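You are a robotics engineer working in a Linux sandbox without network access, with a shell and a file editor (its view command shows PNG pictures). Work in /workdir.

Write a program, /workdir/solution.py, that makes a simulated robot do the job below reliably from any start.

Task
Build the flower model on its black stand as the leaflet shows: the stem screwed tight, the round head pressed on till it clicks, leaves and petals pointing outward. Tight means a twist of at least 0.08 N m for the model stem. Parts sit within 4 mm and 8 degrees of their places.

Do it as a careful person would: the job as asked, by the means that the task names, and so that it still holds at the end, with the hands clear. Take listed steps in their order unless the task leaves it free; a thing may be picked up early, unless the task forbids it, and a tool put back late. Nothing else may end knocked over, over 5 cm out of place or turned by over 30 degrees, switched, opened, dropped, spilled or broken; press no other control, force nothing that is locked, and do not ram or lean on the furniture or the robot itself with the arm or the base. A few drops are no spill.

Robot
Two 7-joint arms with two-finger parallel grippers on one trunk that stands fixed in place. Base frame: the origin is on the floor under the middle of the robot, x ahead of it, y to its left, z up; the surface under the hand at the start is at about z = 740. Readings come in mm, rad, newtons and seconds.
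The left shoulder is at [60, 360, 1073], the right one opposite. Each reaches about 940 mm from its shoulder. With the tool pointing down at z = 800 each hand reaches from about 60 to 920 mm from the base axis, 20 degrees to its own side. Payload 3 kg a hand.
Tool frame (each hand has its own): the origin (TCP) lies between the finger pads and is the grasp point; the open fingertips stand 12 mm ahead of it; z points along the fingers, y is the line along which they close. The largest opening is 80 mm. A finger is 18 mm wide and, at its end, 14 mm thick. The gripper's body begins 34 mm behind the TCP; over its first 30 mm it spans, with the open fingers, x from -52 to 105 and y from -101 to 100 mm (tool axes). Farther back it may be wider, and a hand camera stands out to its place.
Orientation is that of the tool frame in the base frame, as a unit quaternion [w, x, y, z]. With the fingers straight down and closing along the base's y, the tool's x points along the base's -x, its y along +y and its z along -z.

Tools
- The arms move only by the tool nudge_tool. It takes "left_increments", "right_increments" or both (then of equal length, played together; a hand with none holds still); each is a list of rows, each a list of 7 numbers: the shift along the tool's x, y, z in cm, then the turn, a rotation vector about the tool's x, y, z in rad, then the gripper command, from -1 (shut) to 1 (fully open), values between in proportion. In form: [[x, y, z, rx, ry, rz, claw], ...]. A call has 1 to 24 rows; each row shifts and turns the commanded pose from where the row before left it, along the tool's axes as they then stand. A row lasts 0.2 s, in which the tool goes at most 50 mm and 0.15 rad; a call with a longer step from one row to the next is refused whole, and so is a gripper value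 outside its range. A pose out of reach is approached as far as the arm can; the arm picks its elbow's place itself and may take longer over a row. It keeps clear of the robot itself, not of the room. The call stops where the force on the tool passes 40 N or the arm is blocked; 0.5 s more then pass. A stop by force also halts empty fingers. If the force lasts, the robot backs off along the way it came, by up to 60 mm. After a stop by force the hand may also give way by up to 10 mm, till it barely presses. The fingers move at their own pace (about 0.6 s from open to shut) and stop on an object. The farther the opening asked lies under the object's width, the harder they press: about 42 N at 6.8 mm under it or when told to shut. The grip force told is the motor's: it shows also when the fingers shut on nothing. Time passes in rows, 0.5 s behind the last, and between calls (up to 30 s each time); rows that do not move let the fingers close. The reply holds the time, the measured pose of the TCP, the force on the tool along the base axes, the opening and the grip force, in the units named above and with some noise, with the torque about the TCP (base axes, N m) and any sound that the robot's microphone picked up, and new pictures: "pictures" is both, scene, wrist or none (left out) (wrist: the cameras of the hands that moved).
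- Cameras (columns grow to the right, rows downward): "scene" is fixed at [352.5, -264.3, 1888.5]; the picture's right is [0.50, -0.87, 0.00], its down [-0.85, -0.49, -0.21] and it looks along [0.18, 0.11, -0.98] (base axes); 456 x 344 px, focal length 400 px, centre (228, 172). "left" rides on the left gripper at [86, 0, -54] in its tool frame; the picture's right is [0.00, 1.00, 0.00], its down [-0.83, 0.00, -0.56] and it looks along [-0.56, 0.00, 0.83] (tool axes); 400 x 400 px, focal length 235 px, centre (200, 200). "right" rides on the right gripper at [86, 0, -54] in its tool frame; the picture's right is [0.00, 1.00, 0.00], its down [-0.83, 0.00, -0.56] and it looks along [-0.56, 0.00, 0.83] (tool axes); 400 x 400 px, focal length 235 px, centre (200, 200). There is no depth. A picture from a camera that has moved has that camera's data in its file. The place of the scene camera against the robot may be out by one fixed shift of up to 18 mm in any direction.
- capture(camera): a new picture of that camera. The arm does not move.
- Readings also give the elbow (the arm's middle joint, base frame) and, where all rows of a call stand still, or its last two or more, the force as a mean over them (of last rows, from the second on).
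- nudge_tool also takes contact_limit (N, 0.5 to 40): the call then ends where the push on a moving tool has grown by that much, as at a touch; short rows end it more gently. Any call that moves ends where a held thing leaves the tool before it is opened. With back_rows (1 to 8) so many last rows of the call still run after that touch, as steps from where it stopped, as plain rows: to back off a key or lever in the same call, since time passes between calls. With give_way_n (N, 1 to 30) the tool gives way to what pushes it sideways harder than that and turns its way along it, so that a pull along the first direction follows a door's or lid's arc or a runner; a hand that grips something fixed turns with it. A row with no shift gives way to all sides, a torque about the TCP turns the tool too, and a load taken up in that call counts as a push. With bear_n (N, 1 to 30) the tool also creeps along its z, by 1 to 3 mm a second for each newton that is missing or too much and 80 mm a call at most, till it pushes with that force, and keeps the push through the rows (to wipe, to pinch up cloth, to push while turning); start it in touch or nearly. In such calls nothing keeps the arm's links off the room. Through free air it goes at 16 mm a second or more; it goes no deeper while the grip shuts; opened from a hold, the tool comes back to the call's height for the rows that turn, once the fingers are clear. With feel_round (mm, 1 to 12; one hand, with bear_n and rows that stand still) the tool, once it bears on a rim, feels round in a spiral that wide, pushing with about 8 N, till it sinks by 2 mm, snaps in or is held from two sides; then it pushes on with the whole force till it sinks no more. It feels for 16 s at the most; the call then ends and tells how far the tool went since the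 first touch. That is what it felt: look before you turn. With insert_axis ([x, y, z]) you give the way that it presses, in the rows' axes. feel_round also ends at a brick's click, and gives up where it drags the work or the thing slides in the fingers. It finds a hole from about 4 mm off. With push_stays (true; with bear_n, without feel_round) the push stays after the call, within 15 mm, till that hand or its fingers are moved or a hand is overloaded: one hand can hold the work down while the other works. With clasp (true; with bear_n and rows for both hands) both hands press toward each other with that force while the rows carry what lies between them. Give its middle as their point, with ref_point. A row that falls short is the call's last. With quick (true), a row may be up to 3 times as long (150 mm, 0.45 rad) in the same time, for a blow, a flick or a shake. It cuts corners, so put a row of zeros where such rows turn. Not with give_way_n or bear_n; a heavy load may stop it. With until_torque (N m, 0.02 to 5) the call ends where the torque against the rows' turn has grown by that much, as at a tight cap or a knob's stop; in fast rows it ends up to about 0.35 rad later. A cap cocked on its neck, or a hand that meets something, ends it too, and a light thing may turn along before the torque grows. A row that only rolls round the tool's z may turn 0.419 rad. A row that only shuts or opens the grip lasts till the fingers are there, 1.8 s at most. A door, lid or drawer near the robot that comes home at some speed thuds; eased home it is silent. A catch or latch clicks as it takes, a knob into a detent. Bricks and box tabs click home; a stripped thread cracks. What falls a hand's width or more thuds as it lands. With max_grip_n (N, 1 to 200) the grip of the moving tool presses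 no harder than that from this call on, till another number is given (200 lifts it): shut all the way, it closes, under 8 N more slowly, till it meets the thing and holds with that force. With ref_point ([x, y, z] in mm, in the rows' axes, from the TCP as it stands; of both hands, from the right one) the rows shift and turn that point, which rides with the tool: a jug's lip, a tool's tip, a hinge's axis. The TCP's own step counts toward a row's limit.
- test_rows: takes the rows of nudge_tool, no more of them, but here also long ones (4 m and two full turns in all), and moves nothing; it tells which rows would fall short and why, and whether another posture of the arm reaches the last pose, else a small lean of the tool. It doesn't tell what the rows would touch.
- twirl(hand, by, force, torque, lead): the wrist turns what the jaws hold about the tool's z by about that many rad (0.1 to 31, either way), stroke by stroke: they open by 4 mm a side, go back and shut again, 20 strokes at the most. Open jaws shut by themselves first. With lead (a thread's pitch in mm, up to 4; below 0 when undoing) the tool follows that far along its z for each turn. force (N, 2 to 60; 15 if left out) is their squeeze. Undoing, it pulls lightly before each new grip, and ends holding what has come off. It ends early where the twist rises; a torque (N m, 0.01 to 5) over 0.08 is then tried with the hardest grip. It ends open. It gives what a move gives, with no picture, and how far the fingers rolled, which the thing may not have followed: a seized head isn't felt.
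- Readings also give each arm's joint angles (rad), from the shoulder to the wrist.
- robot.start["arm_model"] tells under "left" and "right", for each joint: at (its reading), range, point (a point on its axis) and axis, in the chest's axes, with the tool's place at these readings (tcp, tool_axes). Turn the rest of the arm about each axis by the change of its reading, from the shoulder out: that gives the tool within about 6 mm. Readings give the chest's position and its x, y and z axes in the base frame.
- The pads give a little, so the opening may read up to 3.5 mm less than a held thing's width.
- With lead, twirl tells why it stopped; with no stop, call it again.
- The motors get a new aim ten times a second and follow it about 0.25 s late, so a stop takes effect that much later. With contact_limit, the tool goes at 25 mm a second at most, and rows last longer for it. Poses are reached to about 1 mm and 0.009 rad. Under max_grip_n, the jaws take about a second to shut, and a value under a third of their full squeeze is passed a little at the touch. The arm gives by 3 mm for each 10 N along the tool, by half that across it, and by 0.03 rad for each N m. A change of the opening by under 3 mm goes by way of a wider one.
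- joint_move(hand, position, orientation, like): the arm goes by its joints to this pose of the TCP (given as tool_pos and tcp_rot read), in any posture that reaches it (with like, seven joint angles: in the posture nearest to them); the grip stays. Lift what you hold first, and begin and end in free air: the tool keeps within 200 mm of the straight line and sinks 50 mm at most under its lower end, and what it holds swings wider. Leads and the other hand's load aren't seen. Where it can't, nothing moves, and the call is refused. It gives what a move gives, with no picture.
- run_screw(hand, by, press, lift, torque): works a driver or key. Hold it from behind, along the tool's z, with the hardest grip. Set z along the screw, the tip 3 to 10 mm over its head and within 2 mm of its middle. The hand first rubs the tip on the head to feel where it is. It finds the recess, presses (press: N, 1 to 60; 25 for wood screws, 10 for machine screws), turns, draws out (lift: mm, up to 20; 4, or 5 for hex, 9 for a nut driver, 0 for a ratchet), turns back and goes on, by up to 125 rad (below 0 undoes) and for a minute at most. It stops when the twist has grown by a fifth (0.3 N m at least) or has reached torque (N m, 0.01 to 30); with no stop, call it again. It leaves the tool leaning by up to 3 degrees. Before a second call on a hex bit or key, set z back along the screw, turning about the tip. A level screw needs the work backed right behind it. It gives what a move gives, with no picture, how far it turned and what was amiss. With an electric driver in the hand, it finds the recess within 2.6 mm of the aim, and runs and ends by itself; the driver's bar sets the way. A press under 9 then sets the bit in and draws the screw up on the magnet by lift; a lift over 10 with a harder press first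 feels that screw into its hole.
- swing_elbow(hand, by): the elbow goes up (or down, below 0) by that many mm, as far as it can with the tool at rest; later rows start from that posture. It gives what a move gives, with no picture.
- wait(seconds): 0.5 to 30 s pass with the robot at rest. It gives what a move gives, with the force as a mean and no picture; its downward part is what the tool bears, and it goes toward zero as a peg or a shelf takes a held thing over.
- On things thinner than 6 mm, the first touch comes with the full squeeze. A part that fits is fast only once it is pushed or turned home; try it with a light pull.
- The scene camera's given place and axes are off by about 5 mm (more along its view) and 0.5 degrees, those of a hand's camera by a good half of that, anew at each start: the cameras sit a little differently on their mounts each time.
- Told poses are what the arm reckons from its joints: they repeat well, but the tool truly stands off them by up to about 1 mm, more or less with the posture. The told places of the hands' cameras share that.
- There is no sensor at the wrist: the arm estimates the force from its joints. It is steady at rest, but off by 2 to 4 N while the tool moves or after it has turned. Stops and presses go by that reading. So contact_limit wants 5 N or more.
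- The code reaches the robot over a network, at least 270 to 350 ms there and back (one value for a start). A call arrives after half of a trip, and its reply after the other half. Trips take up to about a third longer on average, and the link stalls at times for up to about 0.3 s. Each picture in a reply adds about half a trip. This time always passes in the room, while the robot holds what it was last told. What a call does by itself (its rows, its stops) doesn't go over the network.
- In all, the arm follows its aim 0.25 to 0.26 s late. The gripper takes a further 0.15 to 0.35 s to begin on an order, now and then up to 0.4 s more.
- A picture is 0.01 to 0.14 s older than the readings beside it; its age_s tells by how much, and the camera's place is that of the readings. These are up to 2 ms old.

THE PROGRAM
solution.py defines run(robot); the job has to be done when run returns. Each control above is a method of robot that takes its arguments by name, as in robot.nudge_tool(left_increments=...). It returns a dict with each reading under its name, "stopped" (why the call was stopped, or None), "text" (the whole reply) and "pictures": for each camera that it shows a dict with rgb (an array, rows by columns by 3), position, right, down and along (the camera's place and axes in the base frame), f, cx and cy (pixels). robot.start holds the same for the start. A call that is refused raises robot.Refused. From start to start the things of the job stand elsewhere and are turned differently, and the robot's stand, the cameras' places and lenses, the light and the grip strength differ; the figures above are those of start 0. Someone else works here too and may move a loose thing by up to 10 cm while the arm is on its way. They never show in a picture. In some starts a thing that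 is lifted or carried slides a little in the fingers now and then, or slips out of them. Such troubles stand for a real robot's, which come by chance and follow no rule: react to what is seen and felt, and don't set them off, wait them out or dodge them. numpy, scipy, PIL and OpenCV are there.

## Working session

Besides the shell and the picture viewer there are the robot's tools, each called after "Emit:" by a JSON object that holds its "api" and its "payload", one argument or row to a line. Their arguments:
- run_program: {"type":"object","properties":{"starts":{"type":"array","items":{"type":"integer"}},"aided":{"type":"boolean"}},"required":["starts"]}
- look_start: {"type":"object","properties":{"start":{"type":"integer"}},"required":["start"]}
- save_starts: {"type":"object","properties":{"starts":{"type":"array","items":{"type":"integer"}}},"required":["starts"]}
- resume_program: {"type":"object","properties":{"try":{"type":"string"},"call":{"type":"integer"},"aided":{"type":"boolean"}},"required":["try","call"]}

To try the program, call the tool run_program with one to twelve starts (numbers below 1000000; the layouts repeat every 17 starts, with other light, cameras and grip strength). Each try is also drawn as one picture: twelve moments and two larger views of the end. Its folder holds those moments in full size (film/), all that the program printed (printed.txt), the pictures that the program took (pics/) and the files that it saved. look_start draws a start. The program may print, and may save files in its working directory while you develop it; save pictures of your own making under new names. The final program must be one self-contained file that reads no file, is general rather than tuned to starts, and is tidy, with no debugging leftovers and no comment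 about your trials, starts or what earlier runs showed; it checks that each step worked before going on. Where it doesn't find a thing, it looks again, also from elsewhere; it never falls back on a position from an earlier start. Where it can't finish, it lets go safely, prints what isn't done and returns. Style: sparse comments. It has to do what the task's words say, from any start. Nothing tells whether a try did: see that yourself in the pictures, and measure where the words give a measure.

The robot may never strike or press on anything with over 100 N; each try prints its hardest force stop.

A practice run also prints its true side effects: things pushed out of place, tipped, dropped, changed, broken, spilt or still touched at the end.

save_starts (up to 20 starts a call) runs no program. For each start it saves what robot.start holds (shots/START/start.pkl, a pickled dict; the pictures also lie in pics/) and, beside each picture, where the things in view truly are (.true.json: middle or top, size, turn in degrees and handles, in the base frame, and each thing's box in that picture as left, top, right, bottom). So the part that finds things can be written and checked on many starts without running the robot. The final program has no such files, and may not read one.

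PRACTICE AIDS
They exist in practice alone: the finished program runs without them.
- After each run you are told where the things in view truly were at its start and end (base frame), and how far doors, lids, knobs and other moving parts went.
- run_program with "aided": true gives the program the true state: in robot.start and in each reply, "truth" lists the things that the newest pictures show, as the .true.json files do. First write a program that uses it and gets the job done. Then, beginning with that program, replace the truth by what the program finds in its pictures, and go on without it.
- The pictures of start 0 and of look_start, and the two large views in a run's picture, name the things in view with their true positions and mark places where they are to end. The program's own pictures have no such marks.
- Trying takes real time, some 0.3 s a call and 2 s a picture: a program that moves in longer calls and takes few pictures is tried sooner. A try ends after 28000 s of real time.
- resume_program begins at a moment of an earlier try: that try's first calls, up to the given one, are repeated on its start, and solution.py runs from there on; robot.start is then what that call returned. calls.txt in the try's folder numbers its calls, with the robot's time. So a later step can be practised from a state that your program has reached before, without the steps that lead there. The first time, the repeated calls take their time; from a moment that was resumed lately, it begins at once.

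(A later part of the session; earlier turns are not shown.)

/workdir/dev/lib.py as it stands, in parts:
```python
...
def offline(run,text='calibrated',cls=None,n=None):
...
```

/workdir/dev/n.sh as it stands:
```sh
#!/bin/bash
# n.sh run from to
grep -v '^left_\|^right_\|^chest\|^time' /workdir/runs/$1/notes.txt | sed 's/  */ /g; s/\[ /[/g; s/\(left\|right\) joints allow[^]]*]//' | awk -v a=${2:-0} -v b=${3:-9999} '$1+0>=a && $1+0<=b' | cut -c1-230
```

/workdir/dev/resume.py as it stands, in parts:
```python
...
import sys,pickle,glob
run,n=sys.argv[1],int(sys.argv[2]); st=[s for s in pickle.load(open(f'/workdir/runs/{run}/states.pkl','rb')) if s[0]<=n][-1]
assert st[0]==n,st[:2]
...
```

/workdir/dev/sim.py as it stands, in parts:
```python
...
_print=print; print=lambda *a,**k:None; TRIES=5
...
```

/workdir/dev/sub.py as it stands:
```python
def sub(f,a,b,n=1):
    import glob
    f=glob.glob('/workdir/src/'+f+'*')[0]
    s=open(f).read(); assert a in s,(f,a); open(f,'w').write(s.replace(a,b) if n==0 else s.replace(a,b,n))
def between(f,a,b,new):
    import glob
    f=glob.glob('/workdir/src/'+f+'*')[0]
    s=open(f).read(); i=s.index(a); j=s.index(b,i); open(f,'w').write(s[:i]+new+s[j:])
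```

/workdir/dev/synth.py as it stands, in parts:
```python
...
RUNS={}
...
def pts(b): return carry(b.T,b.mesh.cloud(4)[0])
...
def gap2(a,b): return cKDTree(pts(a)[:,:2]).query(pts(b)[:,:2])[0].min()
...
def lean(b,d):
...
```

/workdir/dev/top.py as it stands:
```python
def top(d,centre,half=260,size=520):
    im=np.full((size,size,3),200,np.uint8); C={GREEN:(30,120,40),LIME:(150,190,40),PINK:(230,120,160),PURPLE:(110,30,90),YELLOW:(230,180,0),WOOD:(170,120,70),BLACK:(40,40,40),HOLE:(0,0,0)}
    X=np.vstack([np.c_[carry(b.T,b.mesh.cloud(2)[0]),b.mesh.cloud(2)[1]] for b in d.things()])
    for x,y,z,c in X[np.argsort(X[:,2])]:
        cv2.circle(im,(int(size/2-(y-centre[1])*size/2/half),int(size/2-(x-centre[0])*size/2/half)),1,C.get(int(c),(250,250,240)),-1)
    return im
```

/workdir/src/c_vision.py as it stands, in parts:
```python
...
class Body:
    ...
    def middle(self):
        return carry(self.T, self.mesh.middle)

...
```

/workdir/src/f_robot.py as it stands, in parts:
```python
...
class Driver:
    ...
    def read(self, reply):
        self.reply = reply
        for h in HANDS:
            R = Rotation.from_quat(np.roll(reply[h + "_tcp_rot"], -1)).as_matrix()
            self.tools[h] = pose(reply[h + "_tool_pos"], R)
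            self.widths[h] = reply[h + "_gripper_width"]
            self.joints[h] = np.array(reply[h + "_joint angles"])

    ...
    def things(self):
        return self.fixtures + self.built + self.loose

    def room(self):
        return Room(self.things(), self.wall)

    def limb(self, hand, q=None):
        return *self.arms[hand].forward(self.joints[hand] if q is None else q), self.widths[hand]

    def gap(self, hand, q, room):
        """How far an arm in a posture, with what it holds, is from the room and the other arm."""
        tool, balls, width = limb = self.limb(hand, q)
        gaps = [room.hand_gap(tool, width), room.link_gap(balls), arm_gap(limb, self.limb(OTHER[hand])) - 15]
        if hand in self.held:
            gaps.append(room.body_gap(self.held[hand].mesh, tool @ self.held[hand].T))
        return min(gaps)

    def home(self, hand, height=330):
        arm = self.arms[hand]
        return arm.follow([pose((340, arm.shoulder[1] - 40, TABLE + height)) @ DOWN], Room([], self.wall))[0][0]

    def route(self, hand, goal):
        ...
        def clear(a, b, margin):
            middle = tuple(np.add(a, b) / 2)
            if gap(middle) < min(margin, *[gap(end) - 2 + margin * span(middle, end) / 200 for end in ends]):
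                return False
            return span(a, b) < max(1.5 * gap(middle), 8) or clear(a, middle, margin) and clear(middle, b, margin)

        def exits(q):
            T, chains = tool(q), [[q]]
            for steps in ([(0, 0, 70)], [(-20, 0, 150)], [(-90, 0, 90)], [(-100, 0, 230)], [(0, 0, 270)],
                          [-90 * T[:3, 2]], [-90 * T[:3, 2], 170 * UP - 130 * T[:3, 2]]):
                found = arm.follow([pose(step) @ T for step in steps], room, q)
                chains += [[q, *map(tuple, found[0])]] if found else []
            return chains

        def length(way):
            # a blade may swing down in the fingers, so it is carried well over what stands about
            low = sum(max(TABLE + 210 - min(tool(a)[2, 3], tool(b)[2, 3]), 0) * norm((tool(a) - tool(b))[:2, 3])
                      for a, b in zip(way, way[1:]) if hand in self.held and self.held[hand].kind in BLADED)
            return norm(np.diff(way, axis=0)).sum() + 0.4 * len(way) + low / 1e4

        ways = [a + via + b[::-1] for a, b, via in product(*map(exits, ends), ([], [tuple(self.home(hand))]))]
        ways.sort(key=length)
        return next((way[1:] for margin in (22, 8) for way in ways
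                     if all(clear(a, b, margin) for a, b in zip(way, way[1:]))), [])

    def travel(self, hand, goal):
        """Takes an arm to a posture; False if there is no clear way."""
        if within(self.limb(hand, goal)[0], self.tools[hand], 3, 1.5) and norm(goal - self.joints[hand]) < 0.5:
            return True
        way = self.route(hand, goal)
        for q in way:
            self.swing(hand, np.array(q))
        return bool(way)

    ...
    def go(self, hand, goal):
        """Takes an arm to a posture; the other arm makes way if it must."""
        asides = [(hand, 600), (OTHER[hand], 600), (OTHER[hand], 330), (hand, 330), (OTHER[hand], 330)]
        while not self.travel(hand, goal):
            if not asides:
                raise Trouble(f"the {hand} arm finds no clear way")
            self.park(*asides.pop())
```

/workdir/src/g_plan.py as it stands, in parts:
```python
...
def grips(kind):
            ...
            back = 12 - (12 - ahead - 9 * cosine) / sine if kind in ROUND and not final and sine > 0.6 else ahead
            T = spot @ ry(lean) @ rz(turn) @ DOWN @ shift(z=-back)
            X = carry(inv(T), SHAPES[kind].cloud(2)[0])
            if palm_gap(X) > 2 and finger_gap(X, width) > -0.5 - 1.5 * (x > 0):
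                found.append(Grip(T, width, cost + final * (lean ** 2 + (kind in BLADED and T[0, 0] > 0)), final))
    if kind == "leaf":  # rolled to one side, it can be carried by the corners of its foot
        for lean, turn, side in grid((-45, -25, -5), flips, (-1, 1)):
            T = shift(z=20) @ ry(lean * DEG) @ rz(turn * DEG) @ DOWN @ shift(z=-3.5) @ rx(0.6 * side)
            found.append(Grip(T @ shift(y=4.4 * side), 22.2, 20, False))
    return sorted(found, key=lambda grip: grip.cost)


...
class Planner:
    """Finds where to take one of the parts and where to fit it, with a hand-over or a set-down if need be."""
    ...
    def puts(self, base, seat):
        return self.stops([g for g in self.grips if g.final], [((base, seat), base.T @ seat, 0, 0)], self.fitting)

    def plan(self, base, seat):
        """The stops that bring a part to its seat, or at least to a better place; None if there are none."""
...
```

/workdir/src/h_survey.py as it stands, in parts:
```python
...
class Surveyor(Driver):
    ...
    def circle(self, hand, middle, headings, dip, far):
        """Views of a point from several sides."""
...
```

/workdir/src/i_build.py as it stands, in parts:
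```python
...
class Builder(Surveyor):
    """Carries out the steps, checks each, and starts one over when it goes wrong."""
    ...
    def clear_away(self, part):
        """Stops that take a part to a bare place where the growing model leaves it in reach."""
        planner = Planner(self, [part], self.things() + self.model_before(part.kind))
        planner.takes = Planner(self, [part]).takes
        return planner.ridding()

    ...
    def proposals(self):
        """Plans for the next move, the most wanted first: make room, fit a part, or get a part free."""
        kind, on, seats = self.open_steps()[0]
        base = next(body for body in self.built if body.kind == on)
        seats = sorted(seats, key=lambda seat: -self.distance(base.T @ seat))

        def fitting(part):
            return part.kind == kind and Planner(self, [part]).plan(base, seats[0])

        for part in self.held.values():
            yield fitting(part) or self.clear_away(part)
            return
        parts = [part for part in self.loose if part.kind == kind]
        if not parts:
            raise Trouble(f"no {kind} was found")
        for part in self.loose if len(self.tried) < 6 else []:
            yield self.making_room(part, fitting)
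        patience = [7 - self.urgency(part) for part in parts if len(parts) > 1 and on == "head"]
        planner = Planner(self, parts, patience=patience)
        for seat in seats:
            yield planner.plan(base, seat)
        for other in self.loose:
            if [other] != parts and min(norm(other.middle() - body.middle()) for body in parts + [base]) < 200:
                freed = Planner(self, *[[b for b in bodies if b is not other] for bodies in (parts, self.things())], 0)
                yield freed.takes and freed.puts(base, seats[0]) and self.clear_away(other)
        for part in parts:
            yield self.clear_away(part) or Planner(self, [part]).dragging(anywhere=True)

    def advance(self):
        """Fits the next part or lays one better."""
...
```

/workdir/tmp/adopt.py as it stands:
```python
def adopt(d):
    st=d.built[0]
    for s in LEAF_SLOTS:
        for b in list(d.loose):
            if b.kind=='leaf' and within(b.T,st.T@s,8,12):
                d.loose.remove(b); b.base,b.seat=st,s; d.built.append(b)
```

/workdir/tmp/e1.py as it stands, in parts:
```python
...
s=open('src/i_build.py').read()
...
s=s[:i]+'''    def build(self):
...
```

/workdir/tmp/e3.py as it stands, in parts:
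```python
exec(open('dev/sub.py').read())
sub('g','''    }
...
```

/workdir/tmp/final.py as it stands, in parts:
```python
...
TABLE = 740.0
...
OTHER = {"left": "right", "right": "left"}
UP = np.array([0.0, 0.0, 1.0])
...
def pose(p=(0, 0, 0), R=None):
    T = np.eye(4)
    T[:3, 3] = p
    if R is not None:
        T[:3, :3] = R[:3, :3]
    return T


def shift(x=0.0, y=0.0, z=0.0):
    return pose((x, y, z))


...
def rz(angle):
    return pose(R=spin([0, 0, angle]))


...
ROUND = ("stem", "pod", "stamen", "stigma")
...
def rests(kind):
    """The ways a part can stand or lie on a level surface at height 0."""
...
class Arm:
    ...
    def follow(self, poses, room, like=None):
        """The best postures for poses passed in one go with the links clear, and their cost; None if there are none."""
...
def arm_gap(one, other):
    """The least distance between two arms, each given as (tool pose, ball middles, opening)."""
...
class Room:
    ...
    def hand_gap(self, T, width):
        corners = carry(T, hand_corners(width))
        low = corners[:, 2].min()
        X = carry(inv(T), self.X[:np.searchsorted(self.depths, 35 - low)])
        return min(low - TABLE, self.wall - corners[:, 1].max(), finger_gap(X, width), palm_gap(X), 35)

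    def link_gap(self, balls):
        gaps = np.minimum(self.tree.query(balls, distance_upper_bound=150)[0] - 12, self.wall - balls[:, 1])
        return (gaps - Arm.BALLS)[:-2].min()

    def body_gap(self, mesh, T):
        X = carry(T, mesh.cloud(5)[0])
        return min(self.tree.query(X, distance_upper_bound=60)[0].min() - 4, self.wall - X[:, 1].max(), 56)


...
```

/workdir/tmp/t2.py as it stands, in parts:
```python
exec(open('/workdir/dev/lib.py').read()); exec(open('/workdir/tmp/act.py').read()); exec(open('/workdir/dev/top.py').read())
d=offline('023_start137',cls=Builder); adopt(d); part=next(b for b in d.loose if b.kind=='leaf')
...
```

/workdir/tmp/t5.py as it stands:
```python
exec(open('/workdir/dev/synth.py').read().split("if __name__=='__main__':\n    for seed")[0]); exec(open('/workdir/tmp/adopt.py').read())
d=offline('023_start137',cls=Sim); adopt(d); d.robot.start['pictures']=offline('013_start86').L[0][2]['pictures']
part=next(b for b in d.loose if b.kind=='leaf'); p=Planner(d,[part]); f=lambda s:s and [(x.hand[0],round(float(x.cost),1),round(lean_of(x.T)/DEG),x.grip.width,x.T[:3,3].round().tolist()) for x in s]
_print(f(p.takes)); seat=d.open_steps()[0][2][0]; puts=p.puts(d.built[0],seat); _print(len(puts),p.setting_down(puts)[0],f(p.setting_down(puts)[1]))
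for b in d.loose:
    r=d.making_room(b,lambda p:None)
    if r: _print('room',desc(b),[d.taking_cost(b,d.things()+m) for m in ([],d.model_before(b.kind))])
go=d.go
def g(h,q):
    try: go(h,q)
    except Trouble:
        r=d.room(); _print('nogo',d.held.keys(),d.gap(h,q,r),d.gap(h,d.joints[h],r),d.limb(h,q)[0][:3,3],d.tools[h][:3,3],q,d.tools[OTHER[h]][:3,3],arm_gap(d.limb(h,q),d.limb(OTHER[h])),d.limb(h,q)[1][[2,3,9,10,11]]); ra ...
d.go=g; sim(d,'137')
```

```bash
cd /workdir && python - <<'EOF'
exec(open('dev/sub.py').read())
sub('g','shift(y=4.4 * side)','shift(y=5.5 * side)')
sub('f','''        asides = [(hand, 600), (OTHER[hand], 600), (OTHER[hand], 330), (hand, 330), (OTHER[hand], 330)]
''','''        other = OTHER[hand]
        asides = [(other, 330), (hand, 330), (other, 330), (other, 600), (hand, 600), (other, 330)]
''')
sub('f','asides.pop())','asides.pop(0))')
sub('i','''                freed = Planner(self, *[[b for b in bodies if b is not other] for bodies in (parts, self.things())], 0)
                yield freed.takes and freed.puts(base, seats[0]) and self.clear_away(other)
''','''                freed = Planner(self, *[[b for b in bodies if b is not other] for bodies in (parts, self.things())])
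                yield freed.takes and freed.plan(base, seats[0]) and self.clear_away(other)
''')
EOF
export OMP_NUM_THREADS=1 OPENBLAS_NUM_THREADS=1; (python tmp/t5.py > tmp/s1.txt 2>&1 &) ; cat > dev/drops.py <<'EOF'
# drops.py kind from to : a part of that kind in a random rest at a random place; what does the planner do?
exec(open('/workdir/dev/synth.py').read().split("if __name__=='__main__':\n    for seed")[0]); exec(open('/workdir/dev/top.py').read())
def dropped(kind,seed):
    r=np.random.default_rng(seed); run=RUNS[sorted(RUNS)[seed%len(RUNS)]]
    N=[s[0] for s in pickle.load(open(f'/workdir/runs/{run}/states.pkl','rb')) if s[1].startswith('PLAN '+kind) and 'LAY' not in s[1]]
    d=offline(run,cls=Sim,n=N[-1]); b=next(b for b in d.loose if b.kind==kind); a=b.middle(); c=d.built[0].T[:3,3]
    R=rests(kind)[kind not in('sepal','head'):]; R=R[:1] if kind in ROUND else R[:2] if kind in('sepal','head') else R
    R=R[r.integers(len(R))]
    for n in range(999):
        b.T=pose((*((a+(c-a)*r.uniform())[:2]+r.normal(0,45,2)),TABLE))@rz(r.uniform(0,7))@R
        if pts(b)[:,1].max()<d.wall-25 and all(gap2(o,b)>2 for o in d.things() if o is not b and o.kind not in('board','rack') and (o not in d.built or o.kind in('stand','leaf'))) and lean(b,d): break
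    return d,b
if __name__=='__main__':
  for kind in sys.argv[1].split(','):
    C=Counter()
    for seed in range(int(sys.argv[2]),int(sys.argv[3])):
        d,b=dropped(kind,seed); d.out=[]; d.last=''; d.reply=dict(d.reply); n=len(d.built); w='%s %s'%(b.middle().round(),b.T[2,:3])
        for i in range(6):
            try: d.advance()
            except Trouble as e: d.out.append('!'+str(e)[:28]); 
            if len(d.built)>n or d.out[-1].startswith('!the hands'): break
        ok=len(d.built)>n; C[ok,' '.join(o.replace(kind+' ','') for o in d.out)]+=1
        if not ok or 'DRAG' in str(d.out): _print(kind,seed,w,ok,'|'.join(d.out),flush=True)
    _print(kind,dict(C),flush=True)
EOF
timeout 560 python dev/drops.py leaf 0 40; cat tmp/s1.txt
```

```text
leaf 2 [870. 109. 766.] [0.27 0.96 0.1 ] True leaf DRAG|leaf LAY|leaf PASS
leaf 10 [739. 267. 766.] [ 0.27 -0.96  0.1 ] True stem DRAG|leaf PASS
leaf 13 [799. 156. 771.] [0.3  0.92 0.24] True leaf DRAG|leaf DRAG|leaf LAY|leaf PASS
leaf 17 [690. 244. 783.] [ 0.67 -0.74 -0.08] False leaf DRAG|leaf DRAG|leaf DRAG|leaf DRAG|leaf DRAG|leaf DRAG
leaf 19 [894.  71. 743.] [-0.46  0.    0.89] True leaf DRAG
leaf 27 [772. 169. 765.] [ 0.33  0.   -0.94] True stem DRAG|leaf PASS
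leaf 33 [627. 105. 770.] [0.16 0.81 0.56] True leaf DRAG|leaf LAY
leaf {(True, 'PASS'): 20, (True, 'LAY'): 4, (True, 'DRAG LAY PASS'): 1, (True, ''): 8, (True, 'LAY PASS'): 1, (True, 'stem DRAG PASS'): 2, (True, 'DRAG DRAG LAY PASS'): 1, (False, 'DRAG DRAG DRAG DRAG DRAG DRAG'): 1, (True, 'DRAG'): 1, (True, 'DRAG LAY'): 1}
[('l', 14.2, 21, 22.2, [755.0, 232.0, 768.0]), ('l', 18.5, 21, 22.2, [755.0, 232.0, 768.0])]
42 67.83942195493576 [('l', 14.2, 21, 22.2, [755.0, 232.0, 768.0]), ('l', 11.0, 21, 22.2, [368.0, -136.0, 769.0])]
137 OK 160s routes 13s swings 97 leaf LAY | stem LAY | petal LAY
```

```bash
cd /workdir && export OMP_NUM_THREADS=1 OPENBLAS_NUM_THREADS=1; dev/n.sh 013_start95 | grep -E "PLAN|TROUBLE" | head -7 | cut -c1-130; (timeout 570 python dev/drops.py petal 0 30 > tmp/s1.txt 2>&1 & timeout 570 python dev/drops.py head,sepal,pod,stem,stigma,stamen 0 12 > tmp/s2.txt 2>&1; wait); cat tmp/s1.txt tmp/s2.txt | cut -c1-330
```

```text
40 95s PLAN leaf [('left', 0.6, 4), ('left', 0.5, 0)] 
71 150s PLAN leaf [('left', 0.4, 18), ('left', 0.1, 10)] 
105 210s PLAN stem [('right', 0.0, 0)] 
150 299s PLAN stem [('right', 1.8, 31), ('right', 0.5, 62), ('left', 0.8, 63), ('left', 0.0, 0)] 
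196 464s PLAN sepal [('right', 0.6, 0), ('right', 0.0, 0)] 
228 521s PLAN head [('right', 0.1, 11), ('right', 0.0, 0)] 
257 564s PLAN pod [('right', 0.0, 0), ('right', 0.0, 0)] 
petal 2 [ 534. -123.  762.] [0.26 0.96 0.11] True petal DRAG|petal PASS
petal 7 [476.  88. 762.] [ 0.26 -0.96  0.11] True petal DRAG|petal LAY|petal PASS
petal 10 [608.  55. 769.] [0.03 0.88 0.47] True petal DRAG|petal LAY|petal LAY|petal LAY|petal PASS
petal 14 [ 610. -181.  744.] [-0.62  0.    0.79] False !the right arm finds no clear|!the right arm finds no clear|petal LAY|!the right arm finds no clear|petal LAY|!the right arm finds no clear|petal LAY|!the right arm finds no clear|!the right arm finds no clear
petal 17 [721. -15. 756.] [-0.04 -0.93  0.36] True petal DRAG|!the left arm finds no clear |petal DRAG|!the left arm finds no clear |petal DRAG|petal LAY|petal PASS
petal 18 [516. 152. 762.] [ 0.26 -0.96  0.11] True petal DRAG|petal PASS
petal 27 [539. -30. 763.] [ 0.52  0.   -0.85] True petal DRAG|petal PASS
petal 28 [471.  75. 763.] [ 0.32 -0.95  0.04] True petal DRAG|petal PASS
petal {(True, 'PASS'): 13, (True, ''): 6, (True, 'DRAG PASS'): 4, (True, 'DRAG LAY PASS'): 1, (True, 'LAY PASS'): 2, (True, 'DRAG LAY LAY LAY PASS'): 1, (False, '!the right arm finds no clear !the right arm finds no clear LAY !the right arm finds no clear LAY !the right arm finds no clear LAY !the right arm finds no clear !the r
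head {(True, 'PASS'): 7, (True, ''): 4, (True, 'pod LAY PASS'): 1}
sepal {(True, 'PASS'): 8, (True, ''): 4}
pod 5 [ 645. -537.  754.] [-1.  0.  0.] True pod DRAG|pod LAY
pod {(True, 'LAY'): 5, (True, ''): 5, (True, 'petal LAY LAY'): 1, (True, 'DRAG LAY'): 1}
stem 2 [ 709. -108.  751.] [-1.    0.   -0.07] True stem DRAG|stem PASS
stem 10 [ 747. -211.  751.] [-1.    0.   -0.07] True stem DRAG|stem PASS
stem {(True, 'PASS'): 6, (True, 'LAY'): 4, (True, 'DRAG PASS'): 2}
stigma {(True, ''): 7, (True, 'PASS'): 3, (True, 'LAY'): 1, (True, 'PASS !the left arm finds no clear  PASS'): 1}
```

```bash
cd /workdir && cat > tmp/t6.py <<'EOF'
exec(open('/workdir/dev/drops.py').read().split("if __name__=='__main__':\n  for kind")[0])
for kind,seed in [('petal',14),('petal',17)]+[('stigma',i) for i in range(12)]:
    d,b=dropped(kind,seed); d.out=[]; d.last=''; d.reply=dict(d.reply); n=len(d.built)
    def g(h,q):
        try: Builder.go(d,h,q)
        except Trouble:
            r=d.room(); o=OTHER[h]; L=d.limb(h,q)
            _print(kind,seed,d.last,'| held',list(d.held),'goal',L[0][:3,3].round(),'hand %.0f link %.0f arm %.0f'%(r.hand_gap(L[0],L[2]),r.link_gap(L[1]),arm_gap(L,d.limb(o))),'now',d.tools[h][:3,3].round(),'%.0f'%d.gap(h,d.joints[h],r),'other',d.tools[o][:3,3].round(),'%.0f'%d.gap(o,d.joints[o],r),q,flush=True); raise
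    d.go=g
    for i in range(3):
        try: d.advance()
        except Trouble: pass
        if len(d.built)>n: break
EOF
export OMP_NUM_THREADS=1 OPENBLAS_NUM_THREADS=1; timeout 570 python tmp/t6.py
```

```text
petal 14 petal r1.7/38,r2.3/0  | held ['right'] goal [507. -76. 974.] hand 35 link 556 arm 243 now [ 541. -150.  788.] 15 other [ 340.  320. 1070.] 35 [-0.71  0.26  1.31  2.24 -0.35  0.86 -3.48]
petal 14 petal r0.0/38,r3.8/0  | held ['right'] goal [507. -76. 974.] hand 35 link 556 arm 243 now [ 541. -150.  788.] 15 other [ 340.  320. 1070.] 35 [-0.71  0.26  1.31  2.24 -0.35  0.86 -3.48]
petal 14 petal r0.0/38,r0.8/38 LAY | held ['right'] goal [349. 250. 872.] hand 35 link 231 arm -30 now [ 541. -150.  788.] 15 other [ 340.  320. 1070.] 35 [0.95 0.86 0.05 1.29 0.51 1.41 0.79]
petal 17 petal l1.9/25  | held [] goal [723.  -0. 858.] hand 8 link 83 arm 396 now [ 340.  320. 1340.] 35 other [ 340. -400. 1070.] 35 [ 0.36  1.12  0.09  0.84  0.3   1.4  -2.15]
petal 17 petal l2.9/25  | held [] goal [723.  -0. 858.] hand -0 link 82 arm 393 now [ 340.  320. 1340.] 35 other [ 340. -400. 1070.] 35 [ 0.4   1.12 -0.    0.83  0.39  1.41  0.97]
stigma 10 stigma l1.8/19,l0.4/52,r0.2/53,r0.0/0  | held [] goal [ 496. -154.  813.] hand 7 link 51 arm 151 now [ 340.  320. 1340.] 35 other [ 340. -400. 1070.] 35 [ 0.89  0.67 -0.04  1.91 -0.45  0.29 -2.25]
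```

```bash
cd /workdir && python - <<'EOF'
exec(open('dev/sub.py').read())
sub('f','        def exits(q):','        def exits(q, sides):')
sub('f','''                          [-90 * T[:3, 2]], [-90 * T[:3, 2], 170 * UP - 130 * T[:3, 2]]):''','''                          [-90 * T[:3, 2]], [-90 * T[:3, 2], 170 * UP - 130 * T[:3, 2]],
                          *[[side, side + 220 * UP] for side in sides]):''')
between('f','        ways = [a + via','    def travel(','''        for sides in ([], circle(120, 15, 8)):
            chains = product(*[exits(end, sides) for end in ends], ([], [tuple(self.home(hand))]))
            for margin, way in product((22, 8), sorted([a + via + b[::-1] for a, b, via in chains], key=length)):
                if all(clear(a, b, margin) for a, b in zip(way, way[1:])):
                    return way[1:]
        return []

''')
EOF
sed -i "s/\[('stigma',i) for i in range(12)\]/[('stigma',10)]/" tmp/t6.py; export OMP_NUM_THREADS=1 OPENBLAS_NUM_THREADS=1; timeout 570 python tmp/t6.py
```

```text
petal 14 petal r1.7/38,r2.3/0  | held ['right'] goal [507. -76. 974.] hand 35 link 556 arm 243 now [ 541. -150.  788.] 15 other [ 340.  320. 1070.] 35 [-0.71  0.26  1.31  2.24 -0.35  0.86 -3.48]
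petal 14 petal r0.0/38,r3.8/0  | held ['right'] goal [507. -76. 974.] hand 35 link 556 arm 243 now [ 541. -150.  788.] 15 other [ 340.  320. 1070.] 35 [-0.71  0.26  1.31  2.24 -0.35  0.86 -3.48]
petal 14 petal r0.0/38,r0.8/38 LAY | held ['right'] goal [349. 250. 872.] hand 35 link 231 arm -30 now [ 541. -150.  788.] 15 other [ 340.  320. 1070.] 35 [0.95 0.86 0.05 1.29 0.51 1.41 0.79]
```

```bash
cd /workdir && cat > tmp/t7.py <<'EOF'
exec(open('/workdir/dev/drops.py').read().split("if __name__=='__main__':\n  for kind")[0])
d,b=dropped('petal',14); d.out=[]; d.last=''; d.reply=dict(d.reply)
try: d.advance()
except Trouble: pass
h='right'; r=d.room(); q=d.joints[h]; T=d.tools[h]; P=d.held[h]; _print(q,T[:3,:3],d.built[0].T[:3,3],r.hand_gap(T,14),r.body_gap(P.mesh,T@P.T))
for s in [*circle(120,15,8),70*UP]:
    f=d.arms[h].follow([pose(s)@T,pose(s+220*UP)@T],r,q); f1=d.arms[h].follow([pose(s)@T],r,q)
    _print(s.round(),bool(f),f1 and [round(d.gap(h,q+(f1[0][0]-q)*t,r)) for t in (.1,.25,.5,.75,1)],f1 and f1[0][0])
EOF
export OMP_NUM_THREADS=1 OPENBLAS_NUM_THREADS=1; timeout 570 python tmp/t7.py
```

```text
[-0.17  0.54  0.53  2.29  1.42  0.32  0.69] [[ 0.17  0.98  0.14]
 [ 0.77 -0.22  0.6 ]
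 [ 0.62  0.   -0.79]] [519.39 -47.66 740.55] 14.846356632744834 16.229077656937164
[126.   0.  15.] True [14, 14, 16, 21, 24] [-0.02  0.68  0.32  1.94  1.03  0.47  1.07]
[89. 89. 15.] False None None
[  0. 126.  15.] False None None
[-89.  89.  15.] False [3, -2, -3, -12, -6] [0.02 0.46 0.62 2.36 1.92 0.22 0.44]
[-126.    0.   15.] False [8, -1, -1, 5, 9] [-0.1   0.29  0.56  2.6   1.89  0.39  0.37]
[-89. -89.  15.] False [20, 21, 17, -2, 4] [-0.45  0.31  0.64  2.61  1.52  0.43  0.48]
[  -0. -126.   15.] True [20, 3, -3, -8, -5] [-0.35  0.42  0.41  2.39  1.22  0.51  0.69]
[ 89. -89.  15.] True [18, 15, 2, 6, 10] [-0.17  0.57  0.3   2.11  1.08  0.54  0.9 ]
[ 0.  0. 70.] True [11, 0, -9, -3, 10] [-0.26  0.34  0.63  2.38  1.25  0.39  0.93]
```

```bash
cd /workdir && ls && ls old src dev tmp | head -120 && wc -l src/*.py && diff -r old/src6 src | head -200
```

```text
dev
notes.txt
old
pics
runs
shots
solution.py
src
start0
tmp
dev:
base0.py
c.py
drops.py
dry.py
final.py
fp.py
h.py
inhand.py
lib.py
mkshapes.py
mont.py
n.sh
phantom.py
rec.py
replay.py
resume.py
shapefit.py
shapes0.py
sim.py
slips.py
stats.py
sub.py
surv.py
synth.py
t.sh
tab.py
takes.py
top.py
u.py
v.py

old:
final1.py
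src1
src2
src3
src4
src5
src6

src:
a_geom.py
b_shapes.py
c_vision.py
d_find.py
e_arms.py
f_robot.py
g_plan.py
h_survey.py
i_build.py

tmp:
S3.pkl
S39.pkl
a.png
a.py
act.py
adopt.py
b.png
cal.pkl
e.py
e1.py
e2.py
e3.py
e4.py
final.py
left14.pkl
m0.png
m12.png
m6.png
o1
o2
q1.py
right14.pkl
run_dev.py
run_stress.py
run_survey.py
run_t.py
s0.txt
s1.txt
s2.txt
t1.py
t2.py
t3.py
t4.py
t5.py
t6.py
t7.py
x.py
y.py
   193 src/a_geom.py
    75 src/b_shapes.py
   286 src/c_vision.py
   266 src/d_find.py
   158 src/e_arms.py
   168 src/f_robot.py
   336 src/g_plan.py
   155 src/h_survey.py
   488 src/i_build.py
  2125 total
diff -r old/src6/f_robot.py src/f_robot.py
125c125
<         def exits(q):
---
>         def exits(q, sides):
128c128,129
<                           [-90 * T[:3, 2]], [-90 * T[:3, 2], 170 * UP - 130 * T[:3, 2]]):
---
>                           [-90 * T[:3, 2]], [-90 * T[:3, 2], 170 * UP - 130 * T[:3, 2]],
>                           *[[side, side + 220 * UP] for side in sides]):
139,142c140,145
<         ways = [a + via + b[::-1] for a, b, via in product(*map(exits, ends), ([], [tuple(self.home(hand))]))]
<         ways.sort(key=length)
<         return next((way[1:] for margin in (22, 8) for way in ways
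<                      if all(clear(a, b, margin) for a, b in zip(way, way[1:]))), [])
---
>         for sides in ([], circle(120, 15, 8)):
>             chains = product(*[exits(end, sides) for end in ends], ([], [tuple(self.home(hand))]))
>             for margin, way in product((22, 8), sorted([a + via + b[::-1] for a, b, via in chains], key=length)):
>                 if all(clear(a, b, margin) for a, b in zip(way, way[1:])):
>                     return way[1:]
>         return []
158c161,162
<         asides = [(hand, 600), (OTHER[hand], 600), (OTHER[hand], 330), (hand, 330), (OTHER[hand], 330)]
---
>         other = OTHER[hand]
>         asides = [(other, 330), (hand, 330), (other, 330), (other, 600), (hand, 600), (other, 330)]
162c166
<             self.park(*asides.pop())
---
>             self.park(*asides.pop(0))
diff -r old/src6/g_plan.py src/g_plan.py
53a54,56
>     edgewise = [(0, 3, 11, 8, (-110, -90, 90, 110), flips, 20, False),
>                 (0, 1, 11, 8, (-72, 72), flips, 20, False),
>                 (0, 3, 13, 8, (-105, -85, 85, 105), flips, 23, False)] * (kind in BLADED)
55c58,60
<     for x, z, ahead, width, leans, turns, cost, final in families[kind]:
---
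>     for family in families[kind] + edgewise:
>         x, z, ahead, width, leans, turns, cost, final = family
>         spot = shift(x, 0, z) @ rz(np.pi / 2 * (family in edgewise))
60c65
<             T = shift(x, 0, z) @ ry(lean) @ rz(turn) @ DOWN @ shift(z=-back)
---
>             T = spot @ ry(lean) @ rz(turn) @ DOWN @ shift(z=-back)
63a69,72
>     if kind == "leaf":  # rolled to one side, it can be carried by the corners of its foot
>         for lean, turn, side in grid((-45, -25, -5), flips, (-1, 1)):
>             T = shift(z=20) @ ry(lean * DEG) @ rz(turn * DEG) @ DOWN @ shift(z=-3.5) @ rx(0.6 * side)
>             found.append(Grip(T @ shift(y=5.5 * side), 22.2, 20, False))
163c172,173
<             gap = min(gap, *[room.hand_gap(T @ shift(z=-d), w) for d, w in ((22, stop.opening), (45, 80), (HOVER, 80))])
---
>             gap = min(gap, *[room.hand_gap(T @ shift(z=-d), stop.opening) for d in (7, 14, 22)],
>                       *[room.hand_gap(T @ shift(z=-d), 80) for d in (45, HOVER)])
297c307
<         turns = (0, 180, 20, -20, 160, 200) if rolls else range(0, 360, 30)
---
>         turns = (0, 180, 20, -20, 160, 200) if rolls else range(0, 360, 15)
diff -r old/src6/i_build.py src/i_build.py
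410,411c410,411
<                 freed = Planner(self, *[[b for b in bodies if b is not other] for bodies in (parts, self.things())], 0)
<                 yield freed.takes and freed.puts(base, seats[0]) and self.clear_away(other)
---
>                 freed = Planner(self, *[[b for b in bodies if b is not other] for bodies in (parts, self.things())])
>                 yield freed.takes and freed.plan(base, seats[0]) and self.clear_away(other)
```

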